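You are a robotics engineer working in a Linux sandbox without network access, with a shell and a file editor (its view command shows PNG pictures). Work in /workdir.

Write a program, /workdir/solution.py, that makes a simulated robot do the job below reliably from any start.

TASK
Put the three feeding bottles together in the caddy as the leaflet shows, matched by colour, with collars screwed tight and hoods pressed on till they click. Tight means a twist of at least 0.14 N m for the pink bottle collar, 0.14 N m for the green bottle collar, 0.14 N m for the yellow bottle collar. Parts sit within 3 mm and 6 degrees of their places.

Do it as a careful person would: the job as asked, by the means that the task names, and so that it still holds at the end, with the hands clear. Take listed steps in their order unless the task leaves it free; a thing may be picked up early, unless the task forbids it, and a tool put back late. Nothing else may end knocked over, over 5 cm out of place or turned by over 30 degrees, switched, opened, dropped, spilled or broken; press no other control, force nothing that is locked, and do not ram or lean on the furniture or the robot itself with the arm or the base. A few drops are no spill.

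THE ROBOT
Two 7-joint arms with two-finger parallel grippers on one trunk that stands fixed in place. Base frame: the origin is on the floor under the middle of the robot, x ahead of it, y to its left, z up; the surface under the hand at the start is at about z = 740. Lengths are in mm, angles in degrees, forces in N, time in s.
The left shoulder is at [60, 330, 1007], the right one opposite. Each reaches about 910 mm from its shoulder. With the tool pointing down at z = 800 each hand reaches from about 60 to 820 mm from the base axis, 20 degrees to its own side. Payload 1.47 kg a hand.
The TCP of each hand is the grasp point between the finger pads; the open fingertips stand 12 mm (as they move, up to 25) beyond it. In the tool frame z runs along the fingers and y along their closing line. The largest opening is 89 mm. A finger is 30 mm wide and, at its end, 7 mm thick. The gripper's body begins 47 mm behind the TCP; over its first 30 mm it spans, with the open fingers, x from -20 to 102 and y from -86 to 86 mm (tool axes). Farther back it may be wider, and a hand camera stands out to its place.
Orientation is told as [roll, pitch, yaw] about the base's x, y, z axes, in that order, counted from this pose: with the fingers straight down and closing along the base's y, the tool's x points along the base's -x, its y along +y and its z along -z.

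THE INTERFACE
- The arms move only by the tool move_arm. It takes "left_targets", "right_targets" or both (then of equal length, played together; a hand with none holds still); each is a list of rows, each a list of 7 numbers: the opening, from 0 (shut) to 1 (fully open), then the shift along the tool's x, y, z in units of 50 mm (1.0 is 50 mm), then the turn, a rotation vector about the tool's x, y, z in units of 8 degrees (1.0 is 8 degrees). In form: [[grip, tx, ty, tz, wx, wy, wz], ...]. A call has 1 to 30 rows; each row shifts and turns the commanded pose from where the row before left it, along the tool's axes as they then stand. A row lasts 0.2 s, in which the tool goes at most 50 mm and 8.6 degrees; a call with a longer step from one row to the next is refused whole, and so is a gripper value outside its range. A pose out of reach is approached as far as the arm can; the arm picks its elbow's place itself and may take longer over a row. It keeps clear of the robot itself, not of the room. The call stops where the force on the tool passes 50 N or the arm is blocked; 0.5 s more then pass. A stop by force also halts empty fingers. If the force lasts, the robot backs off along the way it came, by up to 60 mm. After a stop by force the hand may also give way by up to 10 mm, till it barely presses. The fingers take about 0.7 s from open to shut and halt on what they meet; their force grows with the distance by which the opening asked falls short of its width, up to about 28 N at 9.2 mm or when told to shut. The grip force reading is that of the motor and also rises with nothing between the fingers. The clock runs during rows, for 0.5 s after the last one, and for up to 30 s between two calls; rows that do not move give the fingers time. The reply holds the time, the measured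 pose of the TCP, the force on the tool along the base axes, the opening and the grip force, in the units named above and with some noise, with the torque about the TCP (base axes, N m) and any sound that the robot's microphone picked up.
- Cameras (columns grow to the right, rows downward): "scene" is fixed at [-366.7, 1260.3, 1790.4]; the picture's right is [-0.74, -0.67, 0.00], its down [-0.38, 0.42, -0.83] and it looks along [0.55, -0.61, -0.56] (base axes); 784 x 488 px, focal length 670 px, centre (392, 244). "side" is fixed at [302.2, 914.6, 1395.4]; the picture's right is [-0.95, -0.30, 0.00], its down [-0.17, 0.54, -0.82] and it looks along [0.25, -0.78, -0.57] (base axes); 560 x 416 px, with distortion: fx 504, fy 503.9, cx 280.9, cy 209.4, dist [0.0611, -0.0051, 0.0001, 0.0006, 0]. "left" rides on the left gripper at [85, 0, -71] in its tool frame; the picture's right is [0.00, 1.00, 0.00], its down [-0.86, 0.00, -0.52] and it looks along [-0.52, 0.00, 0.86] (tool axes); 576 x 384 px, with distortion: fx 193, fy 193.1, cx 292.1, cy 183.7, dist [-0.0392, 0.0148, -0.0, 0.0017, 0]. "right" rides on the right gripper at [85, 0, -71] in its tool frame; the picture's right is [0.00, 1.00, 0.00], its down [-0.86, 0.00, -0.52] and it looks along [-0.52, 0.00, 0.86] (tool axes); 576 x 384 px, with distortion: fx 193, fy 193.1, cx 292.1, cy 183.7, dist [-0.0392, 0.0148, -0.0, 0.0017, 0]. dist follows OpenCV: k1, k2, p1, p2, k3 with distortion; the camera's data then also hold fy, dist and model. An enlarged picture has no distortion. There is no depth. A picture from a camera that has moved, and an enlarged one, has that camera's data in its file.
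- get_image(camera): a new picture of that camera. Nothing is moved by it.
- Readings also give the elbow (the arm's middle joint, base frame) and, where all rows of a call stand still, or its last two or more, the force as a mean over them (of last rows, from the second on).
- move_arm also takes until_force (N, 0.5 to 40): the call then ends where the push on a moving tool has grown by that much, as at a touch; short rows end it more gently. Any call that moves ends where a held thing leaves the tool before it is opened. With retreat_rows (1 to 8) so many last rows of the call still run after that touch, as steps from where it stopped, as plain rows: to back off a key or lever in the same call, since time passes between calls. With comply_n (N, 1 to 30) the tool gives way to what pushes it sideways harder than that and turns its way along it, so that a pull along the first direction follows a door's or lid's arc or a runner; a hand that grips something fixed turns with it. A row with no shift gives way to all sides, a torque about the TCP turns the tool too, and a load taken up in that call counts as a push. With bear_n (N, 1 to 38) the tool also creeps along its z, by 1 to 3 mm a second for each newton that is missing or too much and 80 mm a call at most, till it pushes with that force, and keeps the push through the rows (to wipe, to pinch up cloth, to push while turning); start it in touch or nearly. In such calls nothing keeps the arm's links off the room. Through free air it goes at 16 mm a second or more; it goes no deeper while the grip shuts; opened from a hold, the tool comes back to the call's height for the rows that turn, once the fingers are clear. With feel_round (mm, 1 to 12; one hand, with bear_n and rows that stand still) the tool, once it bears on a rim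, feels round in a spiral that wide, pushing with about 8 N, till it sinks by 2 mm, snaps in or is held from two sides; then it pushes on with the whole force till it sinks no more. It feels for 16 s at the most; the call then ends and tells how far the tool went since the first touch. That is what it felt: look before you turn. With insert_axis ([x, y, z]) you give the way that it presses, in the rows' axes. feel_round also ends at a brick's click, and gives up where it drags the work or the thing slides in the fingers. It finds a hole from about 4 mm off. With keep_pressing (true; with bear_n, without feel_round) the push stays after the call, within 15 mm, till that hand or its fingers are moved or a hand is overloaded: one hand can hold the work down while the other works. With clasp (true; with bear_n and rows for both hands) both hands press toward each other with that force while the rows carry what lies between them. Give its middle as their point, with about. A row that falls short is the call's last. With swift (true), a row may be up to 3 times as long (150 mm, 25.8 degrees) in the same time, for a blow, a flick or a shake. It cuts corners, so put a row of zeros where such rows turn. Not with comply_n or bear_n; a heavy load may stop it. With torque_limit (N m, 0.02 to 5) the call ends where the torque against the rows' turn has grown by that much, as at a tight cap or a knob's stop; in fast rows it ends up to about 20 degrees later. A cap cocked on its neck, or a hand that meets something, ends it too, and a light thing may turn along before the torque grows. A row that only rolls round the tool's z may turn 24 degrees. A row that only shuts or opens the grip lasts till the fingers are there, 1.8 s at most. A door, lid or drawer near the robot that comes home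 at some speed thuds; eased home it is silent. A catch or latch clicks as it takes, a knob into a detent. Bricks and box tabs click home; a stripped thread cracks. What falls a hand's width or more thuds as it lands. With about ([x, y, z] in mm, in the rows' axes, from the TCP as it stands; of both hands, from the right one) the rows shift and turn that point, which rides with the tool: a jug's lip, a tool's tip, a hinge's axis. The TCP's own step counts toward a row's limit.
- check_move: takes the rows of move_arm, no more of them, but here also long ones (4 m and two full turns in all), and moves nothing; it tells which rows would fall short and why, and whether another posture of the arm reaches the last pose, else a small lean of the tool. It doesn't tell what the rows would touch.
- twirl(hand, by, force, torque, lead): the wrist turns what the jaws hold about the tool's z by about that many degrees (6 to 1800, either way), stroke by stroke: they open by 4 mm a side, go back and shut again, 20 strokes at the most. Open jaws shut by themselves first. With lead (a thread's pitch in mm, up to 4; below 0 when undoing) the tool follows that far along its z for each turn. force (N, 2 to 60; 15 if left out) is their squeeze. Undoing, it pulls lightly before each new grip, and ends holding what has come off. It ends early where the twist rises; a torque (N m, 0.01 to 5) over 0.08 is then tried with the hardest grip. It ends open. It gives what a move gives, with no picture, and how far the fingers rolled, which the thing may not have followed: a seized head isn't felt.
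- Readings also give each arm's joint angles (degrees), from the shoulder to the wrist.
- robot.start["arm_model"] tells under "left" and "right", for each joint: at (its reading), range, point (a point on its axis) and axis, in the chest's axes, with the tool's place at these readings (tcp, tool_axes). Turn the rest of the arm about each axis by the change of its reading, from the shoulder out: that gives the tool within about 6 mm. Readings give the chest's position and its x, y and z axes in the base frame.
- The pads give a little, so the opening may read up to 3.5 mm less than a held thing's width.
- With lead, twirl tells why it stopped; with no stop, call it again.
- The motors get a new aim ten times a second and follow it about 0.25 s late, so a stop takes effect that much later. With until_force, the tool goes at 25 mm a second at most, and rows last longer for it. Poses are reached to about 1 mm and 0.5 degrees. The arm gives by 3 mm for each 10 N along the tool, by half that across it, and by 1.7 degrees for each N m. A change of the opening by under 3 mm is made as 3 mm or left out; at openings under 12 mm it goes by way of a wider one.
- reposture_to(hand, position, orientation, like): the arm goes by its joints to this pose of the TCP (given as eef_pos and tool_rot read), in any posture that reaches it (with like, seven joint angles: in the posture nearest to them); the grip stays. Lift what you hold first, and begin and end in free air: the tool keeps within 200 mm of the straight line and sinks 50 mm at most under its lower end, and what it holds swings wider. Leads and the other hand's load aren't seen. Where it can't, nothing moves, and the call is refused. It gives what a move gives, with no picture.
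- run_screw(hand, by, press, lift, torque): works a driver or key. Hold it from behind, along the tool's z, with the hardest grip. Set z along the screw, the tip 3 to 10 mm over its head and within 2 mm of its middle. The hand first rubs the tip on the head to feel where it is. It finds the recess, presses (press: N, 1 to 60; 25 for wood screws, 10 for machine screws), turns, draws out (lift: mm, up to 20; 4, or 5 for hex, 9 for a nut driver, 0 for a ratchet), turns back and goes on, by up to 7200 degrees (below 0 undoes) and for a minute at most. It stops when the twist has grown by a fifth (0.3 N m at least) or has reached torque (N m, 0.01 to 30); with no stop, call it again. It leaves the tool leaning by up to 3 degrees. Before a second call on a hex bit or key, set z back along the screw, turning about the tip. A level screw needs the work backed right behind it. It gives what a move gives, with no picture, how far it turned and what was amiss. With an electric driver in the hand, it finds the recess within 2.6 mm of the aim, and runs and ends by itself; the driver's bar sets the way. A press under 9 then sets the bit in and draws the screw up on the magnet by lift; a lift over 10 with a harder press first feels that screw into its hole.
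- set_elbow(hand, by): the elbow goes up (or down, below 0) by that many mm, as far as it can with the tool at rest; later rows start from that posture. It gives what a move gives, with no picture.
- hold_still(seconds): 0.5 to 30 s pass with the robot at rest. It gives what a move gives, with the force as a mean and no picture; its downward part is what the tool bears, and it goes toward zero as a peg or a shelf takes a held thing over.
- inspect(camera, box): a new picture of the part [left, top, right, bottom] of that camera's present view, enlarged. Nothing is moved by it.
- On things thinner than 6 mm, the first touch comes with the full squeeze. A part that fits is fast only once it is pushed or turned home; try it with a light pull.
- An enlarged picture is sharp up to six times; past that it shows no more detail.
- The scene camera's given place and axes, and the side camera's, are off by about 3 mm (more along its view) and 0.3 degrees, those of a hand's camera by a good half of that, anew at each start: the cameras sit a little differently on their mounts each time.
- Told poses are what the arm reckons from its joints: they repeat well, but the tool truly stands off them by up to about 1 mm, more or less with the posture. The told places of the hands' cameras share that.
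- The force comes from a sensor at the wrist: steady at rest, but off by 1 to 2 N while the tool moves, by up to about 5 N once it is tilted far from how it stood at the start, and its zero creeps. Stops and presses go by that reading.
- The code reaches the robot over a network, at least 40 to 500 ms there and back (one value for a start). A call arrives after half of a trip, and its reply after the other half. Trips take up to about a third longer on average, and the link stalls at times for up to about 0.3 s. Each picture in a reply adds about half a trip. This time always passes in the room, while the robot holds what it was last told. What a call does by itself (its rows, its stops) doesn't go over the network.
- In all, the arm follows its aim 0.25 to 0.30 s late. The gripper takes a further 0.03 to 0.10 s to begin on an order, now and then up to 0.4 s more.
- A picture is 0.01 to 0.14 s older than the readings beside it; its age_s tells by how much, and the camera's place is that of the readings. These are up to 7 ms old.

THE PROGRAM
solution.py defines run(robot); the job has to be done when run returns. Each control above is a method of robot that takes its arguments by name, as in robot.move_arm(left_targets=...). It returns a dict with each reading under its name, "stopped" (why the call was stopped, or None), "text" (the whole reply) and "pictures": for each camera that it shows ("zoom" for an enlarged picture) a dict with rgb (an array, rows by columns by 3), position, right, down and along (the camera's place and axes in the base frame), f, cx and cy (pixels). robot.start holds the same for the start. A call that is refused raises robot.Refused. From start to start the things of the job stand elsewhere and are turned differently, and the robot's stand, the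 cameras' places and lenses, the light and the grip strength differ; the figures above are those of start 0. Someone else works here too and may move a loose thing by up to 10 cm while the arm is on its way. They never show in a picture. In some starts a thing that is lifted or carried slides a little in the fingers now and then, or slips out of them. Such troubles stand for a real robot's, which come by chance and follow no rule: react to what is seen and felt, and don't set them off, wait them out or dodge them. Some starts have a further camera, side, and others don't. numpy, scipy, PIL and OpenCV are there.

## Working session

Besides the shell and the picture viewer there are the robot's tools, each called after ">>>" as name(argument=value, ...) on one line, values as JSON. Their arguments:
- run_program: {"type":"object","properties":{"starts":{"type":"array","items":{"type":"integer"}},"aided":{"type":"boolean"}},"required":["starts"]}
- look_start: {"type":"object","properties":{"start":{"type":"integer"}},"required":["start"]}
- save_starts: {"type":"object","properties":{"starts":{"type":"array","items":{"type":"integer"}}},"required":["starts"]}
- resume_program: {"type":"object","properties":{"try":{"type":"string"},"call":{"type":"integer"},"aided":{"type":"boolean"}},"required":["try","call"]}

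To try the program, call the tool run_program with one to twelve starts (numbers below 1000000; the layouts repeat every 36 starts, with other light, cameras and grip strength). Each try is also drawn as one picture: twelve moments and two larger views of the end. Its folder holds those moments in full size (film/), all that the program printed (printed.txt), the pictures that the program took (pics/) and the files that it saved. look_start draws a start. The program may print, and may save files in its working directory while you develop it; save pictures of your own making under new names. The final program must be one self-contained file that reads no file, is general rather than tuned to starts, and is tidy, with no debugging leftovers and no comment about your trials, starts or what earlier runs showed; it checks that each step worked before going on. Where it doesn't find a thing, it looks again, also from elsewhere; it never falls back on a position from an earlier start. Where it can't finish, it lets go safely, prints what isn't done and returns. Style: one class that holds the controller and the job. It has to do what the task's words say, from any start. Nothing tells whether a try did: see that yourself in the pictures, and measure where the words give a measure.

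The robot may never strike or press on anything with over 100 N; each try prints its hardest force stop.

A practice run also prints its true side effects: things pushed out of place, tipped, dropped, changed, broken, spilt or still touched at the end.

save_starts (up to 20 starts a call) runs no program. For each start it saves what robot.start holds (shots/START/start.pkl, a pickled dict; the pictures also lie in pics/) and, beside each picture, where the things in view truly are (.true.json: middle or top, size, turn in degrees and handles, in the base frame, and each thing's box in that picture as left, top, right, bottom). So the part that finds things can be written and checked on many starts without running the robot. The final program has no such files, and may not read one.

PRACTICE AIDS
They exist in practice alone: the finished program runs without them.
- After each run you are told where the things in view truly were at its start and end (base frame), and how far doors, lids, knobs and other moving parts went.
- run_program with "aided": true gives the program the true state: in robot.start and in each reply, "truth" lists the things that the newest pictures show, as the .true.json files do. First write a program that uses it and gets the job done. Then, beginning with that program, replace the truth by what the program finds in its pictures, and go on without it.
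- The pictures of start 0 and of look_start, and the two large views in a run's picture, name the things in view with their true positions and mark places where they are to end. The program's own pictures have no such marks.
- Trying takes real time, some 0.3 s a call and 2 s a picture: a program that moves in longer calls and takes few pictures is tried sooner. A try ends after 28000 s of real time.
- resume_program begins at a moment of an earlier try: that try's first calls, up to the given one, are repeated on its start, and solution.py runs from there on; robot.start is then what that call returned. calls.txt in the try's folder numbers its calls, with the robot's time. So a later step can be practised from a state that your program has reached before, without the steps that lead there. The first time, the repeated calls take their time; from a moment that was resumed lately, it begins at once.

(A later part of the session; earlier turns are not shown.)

```bash
cd /workdir && sed -n 1,430p dev/p3_job.py
```

```text
# ---------------------------------------------------------------- arms
# A pose is [x, y, z, lean towards x, lean towards y, heading]. The heading is that of the tool's x, where
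# the camera sits; it is never wrapped, so that the wrist is not wound past its stop.

SIDES = {"left": 1, "right": -1}
SHOULDERS = {hand: np.array([60.0, side * 330, 1007]) for hand, side in SIDES.items()}
PARKED = {hand: np.array([380.0, side * 500, 1070, 30, 0, 0]) for hand, side in SIDES.items()}
PARKED_JOINTS = [5, -52, -31, 145, -17, 54, -14]
WIDE_OPEN = 89.0
CAMERA_PLACE = np.array([84.4, 0, -70.5])
CAMERA_AXES = np.array([[0, 1, 0], [-0.856, 0, -0.517], [-0.517, 0, 0.856]])
GIVE_DOWN, GIVE_SIDEWAYS = 0.77, 0.25  # mm by which the arm yields to a newton
TILTS = (0, 8, 15, 22, 30, 38, 46, 55, 64, 73, 82, 90, 100, 110, 120, 135, 150, 165, 180)
NO_WAY = 1000.0

# How far up a part the fingertips stay, its width there, the openings that hold it and free it,
# and how far the tool can be tilted against its axis.
GRIPS = {
    "bottle": Record(low=65, width=54, shut=0, free=74, tilt=110),
    "tube": Record(low=55.5, width=18, shut=0, free=44, tilt=100),
    "teat": Record(low=5.5, width=26, shut=25, free=48, tilt=120),
    "collar": Record(low=2, width=50.6, shut=0, free=70, tilt=180),
    "hood": Record(low=9, width=47, shut=46, free=70, tilt=180),
}
SCREW_GRIP = Record(low=14, width=44.5, shut=0, free=62)
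PRESS_GRIP = Record(low=50, width=0, shut=0, free=0)
# The slants at which a part may be let go on the table, each with its cost: up to 50 it falls upright.
SLANTS = {"bottle": {0: 0, 90: 30}, "tube": {0: 0, 73: 5}, "teat": {0: 0, 20: 2, 40: 6, 109: 50},
          "collar": {0: 0, 25: 2, 50: 6, 90: 50}, "hood": {0: 0, 12: 2, 25: 6, 90: 50}}
# The height of each part's foot once it is set in, and how far above that it is lined up.
SEATS = {"bottle": TABLE + 6, "tube": TABLE + 77, "teat": TABLE + 129.5, "collar": TABLE + 121, "hood": TABLE + 129}
LEAD_IN = {"bottle": 46, "tube": 16, "teat": 24, "collar": 20, "hood": 18}
# A part that comes to a stop less far above its seat than this has gone in.
CAUGHT = {"bottle": 20, "tube": 3, "teat": 12, "collar": 4, "hood": 3.5}
THREAD_PITCH, THREAD_TURN = 3.0, 720.0
TIGHT = 0.26  # N m, with a margin over the 0.14 asked for
PATIENCE = 10  # setbacks in a row


def axes_of(pose):
    lean = Rotation.from_rotvec([pose[4], -pose[3], 0], degrees=True)
    return (lean * Rotation.from_euler("z", pose[5], degrees=True)).as_matrix() * [1, -1, -1]


def pose_from(position, frame, near):
    """The pose of a tool frame, with the heading that lies nearest to the given one."""
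    heading = bearing(frame_of(-frame[:, 2]).T @ frame[:, 0])
    lean = direction(90, bearing(frame[:, 2]))[:2] * tilt_of(-frame[:, 2])
    return np.array([*position, *lean, near + (heading - near + 180) % 360 - 180])


def shifted(pose, shift):
    return pose + np.append(shift, [0, 0, 0])


def path_of(start, poses, step=45.0, turn=8.0):
    """The way through some poses in short steps; a pose that is repeated is a short rest."""
    path = [start]
    for pose in poses:
        change = pose - path[-1]
        count = max(np.linalg.norm(change[:3]) / step, (np.hypot(*change[3:5]) + abs(change[5])) / turn, 1)
        path += list(np.linspace(path[-1], pose, int(np.ceil(count - 1e-6)) + 1)[1:])
    return path


def rows_of(path, opening):
    frames = [axes_of(pose) for pose in path]
    return np.array([[opening / WIDE_OPEN, *(a.T @ (q - p)[:3] / 50), *(Rotation.from_matrix(a.T @ b).as_rotvec(degrees=True) / 8)]
                     for p, q, a, b in zip(path, path[1:], frames, frames[1:])]).tolist()


def fingertip(opening):
    """How far the fingertips stand beyond the TCP."""
    return np.sqrt(55 ** 2 - (opening / 2 - 9) ** 2) - 29.6


def grip_pose(hand, thing, grip, roll, tilt):
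    """The pose that takes a thing from this side (roll), with the tool tilted against the thing's axis."""
    axis, across, tip = thing.turn[:, 2], thing.turn @ direction(90, roll), fingertip(grip.width)
    sin, cos = np.sin(np.radians(tilt)), np.cos(np.radians(tilt))
    x, z = across * cos + axis * sin, across * sin - axis * cos
    frame = np.column_stack([x, np.cross(z, x), z])
    aside = np.clip(28 * sin, -7, 7) * (1 if axis[2] > -0.6 else -1)  # a tilted finger holds near its lower corner
    pad = thing.foot + axis * (grip.low + (15 - abs(aside)) * abs(sin) + 8 * abs(cos))
    position = pad - frame @ [-aside, 0, tip - 8]
    position[2] += np.clip(TABLE + 1.5 - (position[2] + tip * z[2] - 15 * abs(x[2])), 0, 7)
    return pose_from(position, frame, bearing(thing.foot - SHOULDERS[hand]))


@functools.lru_cache(None)
def hand_balls(width, free):
    """Balls (x, y, z, radius) that fill the hand as it shuts from one opening to the other."""
    balls, tip = [], fingertip(width)
    for side, x in itertools.product((-1, 1), (-11.5, -4, 4, 11.5)):
        balls += [(x, side * (o / 2 + 4.5), tip - z, 3.8) for o in (width, free) for z in (3.8, 11, 18)]
        balls += [(x * 0.7, side * (free / 2 + 8), tip - z, 7.5) for z in (28, 38, 48)]
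    for side, x, k in itertools.product((-1, 1), (-8, 8), (0, 0.5, 1)):
        balls.append((x, side * ((1 - k) * (free / 2 + 14) + k * (52 + 0.36 * free)), (1 - k) * (tip - 58) - k * 54, 13))
    balls += [(x, y, z, 24) for x in (-15, 15) for y in (-34, 0, 34) for z in (-70, -100, -135)]
    balls += [(x, y, -70, 26) for x in (50, 82) for y in (-10, 10)]
    balls += [(0, 0, z, 50) for z in (-175, -210, -245)]
    return np.array(balls, float)


def wrist_of(hand, pose):
    along = axes_of(pose)[:, 2]
    outward = unit((pose[:3] - SHOULDERS[hand]) * [1, 1, 0])
    outward = outward * max(-along[2], 0.05) + UP * (along @ outward)
    return pose[:3] - 247 * along - 76 * unit(outward - along * (outward @ along))


def stretch(hand, pose):
    """How far the wrist is from the shoulder; the arm spans 140 to 648."""
    return np.linalg.norm(wrist_of(hand, pose) - SHOULDERS[hand])


def arm_balls(hand, pose, grip):
    """Balls that fill hand, wrist and forearm in the base frame."""
    balls = hand_balls(grip.width, grip.free)
    wrist = wrist_of(hand, pose)
    forearm = wrist + np.outer((0, 60, 120, 180), unit(SHOULDERS[hand] + UP * 60 - wrist))
    return np.vstack([balls[:, :3] @ axes_of(pose).T + pose[:3], forearm]), np.append(balls[:, 3], [56] * 4)


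def raised(hand, pose, ceiling, load):
    """The pose raised till the hand and its load are above the ceiling."""
    centres, radii = arm_balls(hand, pose, PRESS_GRIP)
    lowest = min((centres[:-3, 2] - radii[:-3]).min(), points_of(load)[:, 2].min() if load else np.inf)
    return shifted(pose, UP * max(0.0, ceiling - lowest))


def posts_of(thing):
    """Upright posts (x, y, radius, top) that cover a thing."""
    axis, posts = thing.turn[:, 2], []
    for z0, r0, z1, r1, _ in PROFILES[thing.kind]:
        for k in np.linspace(0, 1, 2 + int((z1 - z0) * np.hypot(*axis[:2]) / 10)):
            centre, radius = thing.foot + axis * (z0 + k * (z1 - z0)), r0 + k * (r1 - r0)
            posts.append((*centre[:2], radius, centre[2] + radius * np.hypot(*axis[:2])))
    return posts


def clearance(centres, radii, blocks, posts=()):
    posts = np.array([*posts, (0, 0, 0, 0)])
    sideways = np.maximum(cdist(centres[:, :2], posts[:, :2]) - posts[:, 2], 0)
    gaps = np.hypot(sideways, np.maximum(centres[:, 2:] - posts[:, 3], 0)).min(1)
    for solid in blocks:
        gaps = np.minimum(gaps, (centres @ solid.planes[:, :3].T + solid.planes[:, 3]).max(1))
    return (gaps - radii).min()


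def grip_cost(hand, thing, grip, roll, tilt, around, lifting=True):
    """How awkward it is to hold a thing like this: leaning, twisted, far, near or cramped."""
    pose = grip_pose(hand, thing, grip, roll, tilt)
    outward = bearing(pose[:3] - SHOULDERS[hand])
    twist, lean = abs(pose[5] - outward), np.hypot(*pose[3:5])
    if twist > 155 or lean > 85 or stretch(hand, pose) > 636:
        return NO_WAY
    spans = stretch(hand, pose), stretch(hand, raised(hand, pose, around.ceiling, thing if lifting else None))
    centres, radii = arm_balls(hand, pose, grip)
    if max(spans) > 638 or min(spans) < 185 or (centres[:, 2] - radii * np.where(radii > 8, 1.3, 1)).min() < TABLE + 0.5:
        return NO_WAY
    gap = clearance(centres, radii, around.blocks, around.posts)
    askew = abs((bearing(pose[3:5]) - outward + 180) % 360 - 180)
    rolled = abs(axes_of(pose)[2, 1])
    return (0.25 * lean + 0.003 * lean * askew + 40 * rolled + 0.03 * twist + 0.3 * max(0, twist - 120)
            + 0.15 * max(0, max(spans) - 600) + 0.1 * max(0, 280 - min(spans))
            + 0.5 * max(0, 14 - max(gap, 0)) ** 2 + NO_WAY * (gap < 1))


def roll_costs(hand, thing, grip, tilt, around, lifting=True):
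    """The cost of each side from which a hand can come to a thing."""
    first = bearing(thing.foot - SHOULDERS[hand]) if upright(thing) else bearing(thing.turn[2])
    return {roll: grip_cost(hand, thing, grip, roll, tilt, around, lifting) for roll in first + np.arange(-180, 180, 15)}


def best_grips(thing, tilts, around):
    """The best cost and roll for each hand and tilt with which a part can be held."""
    grips = {(hand, tilt): min((cost, roll) for roll, cost in roll_costs(hand, thing, GRIPS[thing.kind], tilt, around).items())
             for hand, tilt in itertools.product(SIDES, tilts)}
    return {key: grip for key, grip in grips.items() if grip[0] < NO_WAY}


def free_spots(hand, around):
    """The roomiest places on the table that are handy for an arm."""
    def worth(spot):
        room = clearance(spot[None], 0, around.blocks, around.posts)
        return min(room, 130) - 0.12 * np.linalg.norm(spot[:2] - [500, SIDES[hand] * 120])

    return sorted(np.array(list(itertools.product(range(430, 700, 50), range(-550, 551, 50), [TABLE + 5]))), key=worth)[-3:]


def name_of(kind, colour):
    return f"the {colour} bottle" if kind == "bottle" else f"the {kind} of the {colour} bottle"


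class BottleJob:
    """The controller and the job. A step that goes wrong raises RuntimeError and is then begun anew."""

    def __init__(self, robot):
        self.robot = robot
        self.reply = robot.start
        self.pose = {}  # where each hand has been told to be
        for hand, side in SIDES.items():
            outward = bearing(self.reply[hand + "_eef_pos"] - SHOULDERS[hand])
            self.pose[hand] = self.measured(hand, outward + side * self.reply[hand + "_joint angles"][6])
        self.opening = dict.fromkeys(SIDES, WIDE_OPEN)
        self.white, self.mount, self.lens = {}, {}, {}
        self.things, self.fixtures = [], []
        self.held = None
        self.clicked = False
        self.turned = dict.fromkeys(COLOURS, 0.0)
        self.tries = collections.Counter()
        self.done = set()

    # ------------------------------------------------------------ moving

    def measured(self, hand, heading=None):
        frame = Rotation.from_euler("xyz", self.reply[hand + "_tool_rot"], degrees=True).as_matrix() * [-1, 1, -1]
        return pose_from(self.reply[hand + "_eef_pos"], frame, self.pose[hand][5] if heading is None else heading)

    def load(self, hand, pose):
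        """The part in a hand as it would be with the hand at this pose."""
        if not (self.held and self.held.hand == hand):
            return None
        frame = axes_of(pose)
        return altered(self.held.part, foot=pose[:3] + frame @ self.held.foot, turn=frame @ self.held.turn)

    def listen(self, reply):
        self.clicked |= any(line.startswith("heard") and ("snap" in line or "click" in line)
                            for line in reply["text"].splitlines())
        return reply

    def move(self, hand, *poses, **guard):
        """Moves through the poses. With a guard it tells whether that ended the move."""
        path = path_of(self.pose[hand], poses, step=8.0 if "until_force" in guard else 45.0)
        for k in range(0, len(path) - 1, 30):
            leg = path[k:k + 31]
            self.reply = self.listen(self.robot.move_arm(**{hand + "_targets": rows_of(leg, self.opening[hand])}, **guard))
            stopped, now = self.reply["stopped"], self.measured(hand, leg[len(leg) // 2][5])
            self.pose[hand] = now if stopped else leg[-1].copy()
            if stopped and "left the tool" in stopped:
                note_lost(self)
                self.held = None
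                raise RuntimeError("a part has slipped out of the fingers")
            load = self.load(hand, now)
            if load:
                self.held.part.foot, self.held.part.turn = load.foot, load.turn
            if stopped and "asked" not in stopped:
                raise RuntimeError(f"the {hand} arm has been stopped ({stopped})")
            if stopped:
                if "until_force" in guard:
                    self.pose[hand][3:] = leg[-1][3:]
                return True
        return False

    def settle(self, hand):
        """In free air: takes the hand's measured place as the one that it has been told."""
        self.pose[hand][:3] = self.reply[hand + "_eef_pos"]

    def nudge(self, hand, shift):
        goal = shifted(self.pose[hand], shift)
        self.move(hand, goal, goal)

    def lower(self, hand, by, force):
        """Goes down till something is touched, and tells whether it was."""
        return self.move(hand, shifted(self.pose[hand], -UP * by), until_force=force)

    def fingers(self, hand, opening):
        """Opens or shuts the fingers, and gives the opening that they come to."""
        self.opening[hand] = opening
        self.move(hand, self.pose[hand])
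        return self.reply[hand + "_opening"]

    def force(self, hand, zero=np.zeros(3)):
        """The force on the tool, less a reading in free air that is given in the tool's axes."""
        return self.reply[hand + "_force"] - axes_of(self.measured(hand)) @ zero

    def free_force(self, hand):
        self.move(hand, *[self.pose[hand]] * 3)
        return self.force(hand) @ axes_of(self.measured(hand))

    def ceiling(self):
        """The height above which a hand and its load pass over everything."""
        standing = [t for t in self.things if not (self.held and t is self.held.part)]
        return max([TABLE + 121] + [post[3] for t in standing for post in posts_of(t)]) + 28

    def above(self, hand, pose):
        return raised(hand, pose, self.ceiling(), self.load(hand, pose))

    def room_at(self, hand, pose):
        """How far a hand and its load are from the rack and the leaflet."""
        load = self.load(hand, pose)
        room = clearance(*arm_balls(hand, pose, SCREW_GRIP), self.fixtures)
        return min(room, clearance(points_of(load), 0, self.fixtures)) if load else room

    def rise(self, hand):
        high = self.above(hand, self.pose[hand])
        if high[2] > self.pose[hand][2] + 2:
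            self.move(hand, high)
        self.settle(hand)

    def route(self, hand, goal):
        """A way above everything to a pose, drawn back towards the robot if the leaflet is near it."""
        start = self.pose[hand]
        enough = min(25, self.room_at(hand, start) - 3, self.room_at(hand, goal) - 3)
        for limit in (1200, 800, 720, 640, 560):
            turns = [np.append(limit, pose[1:]) for pose in (start, goal) if pose[0] > limit]
            path = [self.above(hand, pose) for pose in path_of(start, turns + [goal], 42, 7.5)[1:]]
            if min(self.room_at(hand, pose) for pose in path) > enough:
                break
        return path

    def travel(self, hand, pose):
        """Goes up, and over to above this pose, with the other arm out of the way."""
        for other in SIDES:
            if other != hand and pose is not PARKED[hand] and not self.parked(other):
                self.park(other)
        self.rise(hand)
        goal = self.above(hand, pose)
        for _ in range(2):
            self.move(hand, *self.route(hand, goal), goal)
            now = self.measured(hand)
            if np.linalg.norm(now[:3] - goal[:3]) < 10 and np.abs(axes_of(now) - axes_of(goal)).max() < 0.03:
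                return self.settle(hand)
            self.pose[hand] = now
        raise RuntimeError(f"the {hand} arm does not get there")

    def parked(self, hand):
        return np.linalg.norm(self.pose[hand] - PARKED[hand]) < 15

    def park(self, hand):
        self.travel(hand, PARKED[hand])
        if np.abs(np.subtract(self.reply[hand + "_joint angles"], PARKED_JOINTS)).max() > 25:
            note("reposture", hand, np.array(self.reply[hand + "_joint angles"]))
            with contextlib.suppress(self.robot.Refused):
                self.reply = self.robot.reposture_to(hand=hand, position=list(self.reply[hand + "_eef_pos"]),
                                                     orientation=list(self.reply[hand + "_tool_rot"]), like=PARKED_JOINTS)
                self.pose[hand] = self.measured(hand)
            note("   now", np.array(self.reply[hand + "_joint angles"]), self.pose[hand])

    # ------------------------------------------------------------ looking

    def picture(self, hand, box=(0, 0, 576, 384)):
        return self.listen(self.robot.inspect(camera=hand, box=[int(v) for v in box]))["pictures"]["zoom"]

    def foresee(self, hand, pose):
        """A blank view from where a hand's camera would be."""
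        frame = axes_of(pose)
        right, down, along = CAMERA_AXES @ frame.T
        blank = dict(self.lens[hand], rgb=np.ones((384, 576, 3)), position=pose[:3] + frame @ CAMERA_PLACE,
                     right=right, down=down, along=along)
        return new_view(blank, np.ones(3), np.zeros(3))

    def look(self, hand, *things):
        """A view from a hand's camera, enlarged round the things if any are given."""
        box = (0, 0, 576, 384)
        if things:
            pixels = project(self.foresee(hand, self.pose[hand]), np.vstack([points_of(t) for t in things]))
            low, high = pixels.min(0) - 16, pixels.max(0) + 16
            half = np.clip(((high - low) / [6, 4]).max(), 20, 96) * np.array([3, 2])
            centre = np.clip((low + high) / 2, half, [576, 384] - half)
            box = (*(centre - half), *(centre + half))
        return new_view(self.picture(hand, box), self.white[hand], self.mount[hand])

    def blocks(self):
        rings = [t.foot for t in self.things if t.kind == "ring"]
        caddy = [block(np.mean(rings, 0), bearing(rings[2] - rings[0]), box_corners(272, 82, CADDY_TOP))] if rings else []
        return self.fixtures + caddy

    def in_slot(self, kind, slot):
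        return next((t for t in self.things if t.kind == kind and t.slot == slot), None)

    def slot_under(self, thing):
        return next((t.slot for t in self.things if t.kind == "ring" and apart(t, thing) < 36), None)

    def seated(self, kind, slot):
        """A part as it is to sit in a slot."""
        under = self.in_slot("bottle", slot) or self.in_slot("ring", slot)
        part = new_thing(kind, PART_COLOURS.get(kind, slot), under.foot)
        part.foot[2] = SEATS[kind]
        return part

    def showing(self):
        """The things that are not covered by a part set on them."""
        covers = {"tube": "teat", "teat": "hood"}
        return [t for t in self.things if not (t.slot and self.in_slot(covers.get(t.kind), t.slot))]

    def refit(self, views, thing, ways=SLIDES):
        """The thing where the views put it, how well it suits them there, and how much of it should show."""
        others, blocks = [t for t in self.showing() if t is not thing], self.blocks()
        shown = likeness(windows(views, thing, 8, others, blocks), thing)[1]
        for margin in (14, 6) if shown > 40 else ():
            thing = fit(windows(views, thing, margin, others, blocks), thing, ways, margin / 5)
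        return thing, likeness(windows(views, thing, 8, others, blocks), thing)[0], shown

    def sighting(self, views, thing, ways=SLIDES, within=8):
        """The thing where the views put it (where it was, if too little shows), or None if it is not near there."""
        seen, score, shown = self.refit(views, thing, ways)
        note_fit(seen, score, shown, thing)
        if shown < 150:
            return thing
        return seen if score > 0.4 and apart(seen, thing) < within else None

    def confirm(self, view, thing, ways=SLIDES, within=8):
        seen = self.sighting([view], thing, ways, within)
        if not seen:
            raise RuntimeError(f"a {thing.kind} is not where it was")
        thing.foot, thing.turn = seen.foot, seen.turn

    def unseat(self, part, trouble):
        """A part that fails a check counts as loose again, so that it is looked for and set in anew."""
        slot, part.slot = part.slot, None
        self.done.discard((part.kind, slot))
        raise RuntimeError(f"{name_of(part.kind, slot)} {trouble}")

    def vantage(self, hand, pose, target):
        """The pose above or near this one from which the camera sees most of a target."""
        pose = self.above(hand, pose)
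        best = -1, pose
        for back in (0, -40, 60, -100, 120, -170, 170):
            there = shifted(pose, -direction(90, pose[5]) * back)
            if best[0] < 350 * (1 + bool(self.held)) and 185 < stretch(hand, there) < 638 and self.room_at(hand, there) > 20:
                others = [self.load(hand, there) if self.held and t is self.held.part else t for t in self.showing()]
                shown = likeness(windows([self.foresee(hand, there)], target, 6, others, self.blocks()), target)[1]
                best = (shown, there) if shown > 1.25 * best[0] else best
        return best[1]

    def calibrate(self, hand, pictures):
```

```bash
cd /workdir && sed -n 430,846p dev/p3_job.py
```

```text
    def calibrate(self, hand, pictures):
        self.white[hand] = table_colour(pictures)
        self.lens[hand] = {key: pictures[0][key] for key in ("f", "cx", "cy")}
        view = new_view(self.picture(hand, (166, 150, 418, 318)), self.white[hand], np.zeros(3))
        now = self.measured(hand)
        self.mount[hand] = mount_offset(view, now[:3], axes_of(now))
        note("mount", hand, self.mount[hand])

    def overview(self):
        """Views of the table from eight places, which differ a little from one time to the next."""
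        aside = direction(90, 137 * self.tries["overview"]) * [25, 45, 0] * bool(self.tries["overview"])
        self.tries["overview"] += 1
        for hand in sorted(SIDES, key=self.parked):
            self.opening[hand] = WIDE_OPEN
            self.park(hand)
        views = []
        for hand, side in SIDES.items():
            pictures = []
            for x, y in ((400, 430), (400, 130), (620, 130), (620, 430)):
                self.move(hand, shifted(np.array([x, side * y, 1070, 33, 0, 0]), aside))
                pictures.append(self.picture(hand))
            if hand not in self.mount:
                self.calibrate(hand, pictures)
            views += [new_view(picture, self.white[hand], self.mount[hand]) for picture in pictures]
            note_pictures(hand, pictures)
            self.park(hand)
        return views

    def follow_caddy(self, views):
        rings = find_rings(views)
        if not rings:
            raise RuntimeError("the caddy is not in sight")
        for ring in rings:
            known = self.in_slot("ring", ring.slot)
            if not known:
                self.things.append(ring)
            elif apart(known, ring) > 6:
                for thing in self.things:
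                    if thing.slot == ring.slot:
                        thing.foot[:2] = ring.foot[:2]

    def survey(self):
        """Finds the caddy and the loose parts, and checks what has been put into the caddy."""
        views = self.overview()
        self.fixtures = max(self.fixtures, find_fixtures(views), key=len)
        self.things = [t for t in self.things if t.slot]
        self.follow_caddy(views)
        missing = {slot: [kind for kind in STEPS if not self.in_slot(kind, slot)] for slot in COLOURS}
        wanted = [(kind, PART_COLOURS.get(kind, slot)) for slot in COLOURS for kind in missing[slot]]
        hints = [self.seated(kinds[0], slot) for slot, kinds in missing.items() if kinds]
        self.things += search(views, wanted, hints, self.showing(), self.blocks())
        note_survey(self, wanted)
        for slot in COLOURS:
            parts = [self.in_slot(kind, slot) for kind in STEPS if kind not in missing[slot]]
            if parts and not self.sighting(views, parts[-1], within=12):
                self.unseat(parts[-1], "is no longer in its place")

    def review(self, hand, part):
        """Checks from above a part that it and its neighbours still stand where they were."""
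        self.confirm(self.look(hand, part), part, ways_of(part), within=15)
        view = self.look(hand)
        for thing in self.things:
            if not thing.slot and 0 < apart(thing, part) < 200:
                _, score, shown = self.refit([view], thing)
                if score < 0.25 and shown > 400:
                    raise RuntimeError(f"a {thing.kind} is no longer where it was")

    # ------------------------------------------------------------ planning

    def surroundings(self, thing):
        """What a hand has to keep clear of while it works on this thing."""
        slot = self.slot_under(thing)
        others = [t for t in self.things if t is not thing and t.kind != "ring" and not (slot and self.slot_under(t) == slot)]
        return Record(posts=[post for t in others for post in posts_of(t)], blocks=self.blocks(), ceiling=self.ceiling())

    def picks(self, part):
        tilts = {sign * tilt for tilt in TILTS if tilt <= GRIPS[part.kind].tilt for sign in (1, 1 if upright(part) else -1)}
        return best_grips(part, tilts, self.surroundings(part))

    def new_plan(self, part, goal, slot, hold, pick, put):
        """A way to bring a part to a goal. What has been tried before costs more, so that tries differ."""
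        return Record(part=part, goal=goal, slot=slot, hand=hold[0], tilt=hold[1], pick_roll=pick[1], put_roll=put[1],
                      cost=pick[0] + put[0] + 5 * self.tries[part.kind, slot, hold])

    def plans_to_seat(self, parts, slots):
        """Plans that bring one of the parts straight to its slot and leave a way for the others."""
        picks = [self.picks(part) if upright(part) or part.kind in ("bottle", "tube") else {} for part in parts]
        plans = {}
        for slot in slots:
            goal = self.seated(parts[0].kind, slot)
            puts = best_grips(goal, {tilt for grips in picks for _, tilt in grips if abs(tilt) < 85}, self.surroundings(goal))
            in_the_way = [t for t in self.things if not t.slot and self.slot_under(t) == slot]
            for k, part in enumerate(parts):
                if part.colour == goal.colour and all(t is part for t in in_the_way):
                    plans[k, slot] = [self.new_plan(part, goal, slot, hold, pick, puts[hold])
                                      for hold, pick in picks[k].items() if hold in puts]
        matchings = ([plans[pair] for pair in zip(order, slots) if plans.get(pair)]
                     for order in itertools.permutations(range(len(COLOURS)), len(slots)))
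        return sum(min(matchings, key=lambda m: sum(min(plan.cost for plan in pair) - NO_WAY for pair in m)), [])

    def plans_to_table(self, part):
        """Plans that set a part down on a free spot, upright if it can be done, to be taken anew from there."""
        around, plans = self.surroundings(part), []
        spots = {hand: free_spots(hand, around) for hand in SIDES}
        for (hand, tilt), pick in self.picks(part).items():
            for spot, (slant, extra), turn in itertools.product(spots[hand], SLANTS[part.kind].items(), range(0, 360, 45)):
                heading = bearing(spot - SHOULDERS[hand]) + turn
                goal = new_thing(part.kind, part.colour, spot, slant, heading)
                goal.foot[:2] += (spot - middle(goal))[:2]
                extra += 10 * abs(direction(90, turn)[0]) * (slant > 60)  # what lies crosswise is easiest to take
                put = min((grip_cost(hand, goal, GRIPS[part.kind], roll, tilt, around) + extra, roll) for roll in (heading, heading + 180))
                plans.append(self.new_plan(part, goal, None, (hand, tilt), pick, put))
        return plans

    def plans(self, kind, slots):
        """Lists of plans, the most direct first; the last ones clear away what is next to a part or over a slot."""
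        parts = [t for t in self.things if t.kind == kind and not t.slot]
        if parts:
            yield self.plans_to_seat(parts, slots)
            for part in sorted(parts, key=upright):
                yield self.plans_to_table(part)
            for thing in self.things:
                if not thing.slot and thing.kind != kind and (self.slot_under(thing) or min(apart(thing, t) for t in parts) < 110):
                    yield self.plans_to_table(thing)

    def choose(self, kind, slots):
        for plans in self.plans(kind, slots):
            for plan in sorted(plans, key=lambda plan: plan.cost)[:25]:
                if plan.cost < NO_WAY and self.within_reach(plan):
                    self.tries[plan.part.kind, plan.slot, (plan.hand, plan.tilt)] += 1
                    return plan
        raise RuntimeError(f"no {kind} is in sight and within reach")

    def pick_pose(self, plan):
        return grip_pose(plan.hand, plan.part, GRIPS[plan.part.kind], plan.pick_roll, plan.tilt)

    def put_pose(self, plan):
        return grip_pose(plan.hand, plan.goal, GRIPS[plan.part.kind], plan.put_roll, plan.tilt)

    def within_reach(self, plan):
        """Asks the robot whether the arm can follow the whole way."""
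        hand, pick, put = plan.hand, self.pick_pose(plan), self.put_pose(plan)
        over_pick, over_put = raised(hand, pick, self.ceiling(), plan.part), raised(hand, put, self.ceiling(), plan.goal)
        rows = rows_of(path_of(self.pose[hand], [over_pick, pick, over_pick, over_put, put], 150, 45), WIDE_OPEN)
        verdict = self.robot.check_move(**{hand + "_targets": rows[:30]})["text"]
        note_check(plan, verdict)
        return "fall short" not in verdict

    # ------------------------------------------------------------ handling

    def pick(self, plan):
        hand, part, grip = plan.hand, plan.part, GRIPS[plan.part.kind]
        self.opening[hand] = grip.free
        self.travel(hand, self.vantage(hand, self.pick_pose(plan), part))
        self.review(hand, part)
        goal = self.pick_pose(plan)
        height = max(post[3] for post in posts_of(part)) + 35 - goal[2]
        self.move(hand, shifted(goal, UP * (self.pose[hand][2] - goal[2])), shifted(goal, UP * height))
        if self.lower(hand, height, 6) and self.pose[hand][2] > goal[2] + 4:
            raise RuntimeError(f"the fingers have met something beside a {part.kind}")
        self.settle(hand)
        self.confirm(self.look(hand, part), part)
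        off = (self.pick_pose(plan) - self.pose[hand])[:3]
        if np.linalg.norm(off) > 1.2:
            self.nudge(hand, off)
        width = self.fingers(hand, grip.shut)
        note("width", width, self.reply[hand + "_grasp_force"], off)
        if abs(width - grip.width) > 4:
            raise RuntimeError(f"the fingers have not got the {part.kind}")
        now = self.measured(hand)
        frame = axes_of(now)
        self.held = Record(hand=hand, part=part, foot=frame.T @ (part.foot - now[:3]) * [1, 0, 1],
                           turn=frame_of(unit(frame.T @ part.turn[:, 2] * [1, 0, 1])),
                           origin=self.pose[hand].copy(), stood=upright(part))
        self.rise(hand)

    def check_load(self, view):
        """Checks that the part is in the fingers; tells whether it has slid or turned in them, and follows that."""
        held, part = self.held, self.held.part
        now = self.measured(held.hand)
        frame = axes_of(now)
        ways = SHIFTS[2:] if held.stood else [[*frame[:, 0], 0, 0, 0], [*frame[:, 2], 0, 0, 0], [0, 0, 0, *frame[:, 1] * 2]]
        before = likeness(windows([view], part, 8), part)[0]
        seen, score, shown = self.refit([view], part, ways)
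        note_held(self, seen, before, score, shown)
        if abs(self.reply[held.hand + "_opening"] - GRIPS[part.kind].width) > 4 or (shown > 300 and score < 0.3):
            raise RuntimeError(f"the {part.kind} is no longer right in the fingers")
        moved = part.foot[2] - seen.foot[2] > 3 if held.stood else score > before + 0.08
        if shown < 200 or score < 0.5 or not moved:
            return False
        held.foot, held.turn = frame.T @ (seen.foot - now[:3]), frame.T @ seen.turn
        part.foot, part.turn = seen.foot, seen.turn
        return True

    def release(self):
        hand, grip = self.held.hand, GRIPS[self.held.part.kind]
        self.held = None
        self.fingers(hand, grip.free)
        self.rise(hand)

    def put_down(self, pose):
        """Sets the held part on the table with the hand at about this pose."""
        hand = self.held.hand
        self.travel(hand, pose)
        self.move(hand, shifted(pose, UP * 30))
        self.lower(hand, 40, 3)
        self.release()

    def line_up(self, hand, foot):
        """Brings the held part upright, and its foot to a place."""
        part, pose = self.held.part, self.pose[hand]
        if tilt_of(part.turn[:, 2]) > 1.5:
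            pose = pose_from(pose[:3], frame_of(part.turn[:, 2]).T @ axes_of(pose), pose[5])
        self.move(hand, shifted(pose, (foot - self.load(hand, pose).foot) * [1, 1, 0]))
        for _ in range(3):
            if np.linalg.norm(foot - part.foot) > 0.5:
                self.nudge(hand, foot - part.foot)

    def feel_in(self, hand, seat):
        """Lowers the held part onto its seat; where it meets a rim, it is tried a little to each side."""
        part = self.held.part
        offsets = [np.zeros(3)] + [direction(90, a) * r for r, n in ((1.5, 6), (3.0, 9)) for a in np.arange(0, 360, 360 / n)]
        for offset in offsets:
            if offset.any():
                self.nudge(hand, UP * 2)
                self.nudge(hand, (seat + offset - part.foot) * [1, 1, 0])
            touched = self.lower(hand, part.foot[2] - seat[2] + 9, 4)
            note("touch", touched, part.foot - seat, self.reply[hand + "_force"])
            if not touched:
                break
            if part.foot[2] - seat[2] < CAUGHT[part.kind]:
                return
        raise RuntimeError(f"the {part.kind} does not go in")

    def place(self, plan):
        hand, part, slot, kind = plan.hand, plan.part, plan.slot, plan.part.kind
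        target = self.in_slot({"bottle": "ring", "teat": "tube", "hood": "collar"}.get(kind, "bottle"), slot)
        self.travel(hand, self.vantage(hand, self.put_pose(plan), target))
        view = self.look(hand, target, part)
        self.check_load(view)
        self.confirm(view, target)
        seat = np.append(target.foot[:2], SEATS[kind])
        self.clicked = False
        self.line_up(hand, seat + UP * LEAD_IN[kind])
        if self.check_load(self.look(hand, part)):
            self.line_up(hand, seat + UP * LEAD_IN[kind])
        self.feel_in(hand, seat)
        self.release()
        part.foot, part.turn, part.slot = seat, np.eye(3), slot
        if kind == "tube":  # its stem and plug are now inside the bottle
            part.points, part.coloured = part.points[2:], part.coloured[2:]
        if not self.sighting([self.look(hand, part)], part, within=5):
            self.unseat(part, "does not sit right")

    def work_pose(self, thing, grip, span=0):
        """The hand, tilt and range of rolls (high to low) with which to work on a thing in the caddy."""
        around, options = self.surroundings(thing), []
        for hand, tilt in itertools.product(SIDES, TILTS[:7]):
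            costs = roll_costs(hand, thing, grip, tilt, around, False)
            best = min(costs, key=costs.get)
            runs = (list(run) for _, run in itertools.groupby(sorted(costs), lambda roll: costs[roll] < costs[best] + 14))
            run = next(run for run in runs if best in run) if span else [best]
            cost = (costs[best] + 0.5 * max(0, span - np.ptp(run)) + NO_WAY * (np.ptp(run) < span / 5)
                    + 3 * self.parked(hand) + 5 * self.tries[grip.low, thing.slot, hand, tilt])
            options.append((cost, hand, tilt, run[-1], run[0]))
        cost, hand, tilt, first, last = min(options)
        if cost >= NO_WAY:
            raise RuntimeError(f"{name_of(thing.kind, thing.slot)} is out of reach")
        self.tries[grip.low, thing.slot, hand, tilt] += 1
        return hand, tilt, first, last

    def go_to_work(self, hand, thing, pose):
        """Goes above a thing in the caddy and measures its place from there."""
        self.opening[hand] = SCREW_GRIP.free
        self.travel(hand, pose)
        self.confirm(self.look(hand, thing), thing)

    def bear_down(self, hand, push, zero):
        """Presses straight down with a force, giving way to what pushes sideways."""
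        for _ in range(5):
            force = self.force(hand, zero)
            if abs(force[2] - push) < 3 and np.hypot(*force[:2]) < 5:
                return
            self.nudge(hand, np.append(force[:2] * GIVE_SIDEWAYS, max((force[2] - push) * GIVE_DOWN, -14)))
        if self.force(hand, zero)[2] < push - 6:
            raise RuntimeError("the fingers slide off the work")

    def stroke(self, hand, collar, tilt, last):
        """Turns a collar as far as the arm goes, and tells whether it has got tight.

        The push keeps the bottle from turning along. The twist has to be reached twice in a row."""
        slot, zero, stops = collar.slot, self.free_force(hand), 0
        if abs(self.fingers(hand, 0) - SCREW_GRIP.width) > 3:
            if not self.turned[slot]:
                self.unseat(collar, "does not sit right")
            raise RuntimeError(f"the fingers have not got {name_of('collar', slot)}")
        while self.pose[hand][5] > last + 2 and stops < 2:
            firm = stops or self.turned[slot] > THREAD_TURN - 60
            self.bear_down(hand, (28 if self.turned[slot] < THREAD_TURN + 150 else 36) if firm else 14, zero)
            roll = self.pose[hand][5]
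            give = (self.pose[hand] - grip_pose(hand, collar, SCREW_GRIP, roll, tilt))[:3]
            angles = np.minimum(np.arange(1, 12) * (3 if firm else 7), roll - last)
            if not firm:
                angles = np.minimum(angles, THREAD_TURN - 55 - self.turned[slot])
            stopped = self.move(hand, *[shifted(grip_pose(hand, collar, SCREW_GRIP, roll - angle, tilt), give - UP * THREAD_PITCH * angle / 360)
                                        for angle in np.unique(angles)], torque_limit=TIGHT)
            stops = stops + 1 if stopped else 0
            self.turned[slot] += roll - self.pose[hand][5]
            collar.foot[2] = SEATS["collar"] - THREAD_PITCH * min(self.turned[slot], THREAD_TURN) / 360
            note("   turn", self.turned[slot], stopped, self.force(hand, zero), give, self.measured(hand)[2] - grip_pose(hand, collar, SCREW_GRIP, self.pose[hand][5], tilt)[2])
        self.move(hand, grip_pose(hand, collar, SCREW_GRIP, self.pose[hand][5], tilt))
        self.fingers(hand, SCREW_GRIP.free)
        return stops == 2

    def screw(self, slot):
        collar = self.in_slot("collar", slot)
        hand, tilt, first, last = self.work_pose(collar, SCREW_GRIP, span=120)
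        note("screw", hand, tilt, first, last)

        def at(roll):
            return grip_pose(hand, collar, SCREW_GRIP, roll, tilt)

        self.go_to_work(hand, collar, at((first + last) / 2))
        self.move(hand, shifted(at((first + last) / 2), UP * 25))
        self.lower(hand, 24, 6)
        while self.turned[slot] < 2 * THREAD_TURN:
            roll = self.pose[hand][5]
            self.move(hand, *map(at, np.linspace(roll, first, 2 + int(abs(first - roll) / 7.5))), at(first))
            self.settle(hand)
            self.move(hand, at(first))
            if self.stroke(hand, collar, tilt, last):
                return self.rise(hand)
        self.turned[slot] = 0.0
        self.unseat(collar, "does not get tight")

    def press(self, slot):
        """Presses a hood with the shut fingertips till it clicks."""
        hood = self.in_slot("hood", slot)
        hand, tilt, roll, _ = self.work_pose(hood, PRESS_GRIP)
        self.go_to_work(hand, hood, grip_pose(hand, hood, PRESS_GRIP, roll, tilt))
        self.fingers(hand, 0)
        rest = shifted(grip_pose(hand, hood, PRESS_GRIP, roll, tilt), UP * 12)
        self.move(hand, rest)
        zero = self.free_force(hand)
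        self.lower(hand, 22, 4)
        note("hood top", hand, tilt, self.measured(hand)[:3] - rest[:3] + UP * 12, self.clicked)
        for _ in range(16):
            force = self.force(hand, zero)
            note("   press", force, self.measured(hand)[:3] - rest[:3] + UP * 12, self.clicked)
            if self.clicked or force[2] > 42:
                break
            self.nudge(hand, np.append(force[:2] * GIVE_SIDEWAYS, -min(5.0, (45 - force[2]) * GIVE_DOWN)))
        self.move(hand, rest)
        self.rise(hand)
        if not self.clicked:
            self.unseat(hood, "does not click")
        hood.foot[2] -= 1

    def recover(self):
        """After a setback: puts back what a hand still holds, and takes the hands up."""
        if self.held:
            self.put_down(self.held.origin)
        for hand in SIDES:
            if self.opening[hand] < 40:
                self.fingers(hand, 70)
            self.rise(hand)

    # ------------------------------------------------------------ the job

    def undone(self):
        return [(kind, slot) for kind in STEPS for slot in COLOURS if (kind, slot) not in self.done]

    def work(self):
        """Goes through the leaflet's steps, till all is done or a part has been set down to be taken anew."""
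        while self.undone():
            kind = self.undone()[0][0]
            slots = [slot for step, slot in self.undone() if step == kind]
            slot = next((slot for slot in slots if self.in_slot(kind, slot)), None)
            if not slot:
                plan = self.choose(kind, slots)
                note_plan(self, plan)
                self.pick(plan)
                if not plan.slot:
                    return self.put_down(self.put_pose(plan))
                self.place(plan)
                slot = plan.slot
            if kind == "collar":
                self.screw(slot)
            if kind == "hood":
                self.press(slot)
            self.done.add((kind, slot))

    def run(self):
        setbacks = most_done = 0
        while setbacks < PATIENCE:
            try:
                self.recover()
                self.survey()
                if not self.undone():
                    break
                self.work()
            except (RuntimeError, self.robot.Refused) as setback:
                print("Setback:", setback)
            setbacks = 0 if len(self.done) > most_done else setbacks + 1
            most_done = max(most_done, len(self.done))
        try:
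            self.recover()
            for hand in sorted(SIDES, key=self.parked):
                self.park(hand)
        except (RuntimeError, self.robot.Refused) as setback:
            print("The hands are not clear:", setback)
        left = [name_of(*step) for step in self.undone()]
        print("Not done: " + ", ".join(left) if left else "All three bottles are put together.")


def run(robot):
    BottleJob(robot).run()
```

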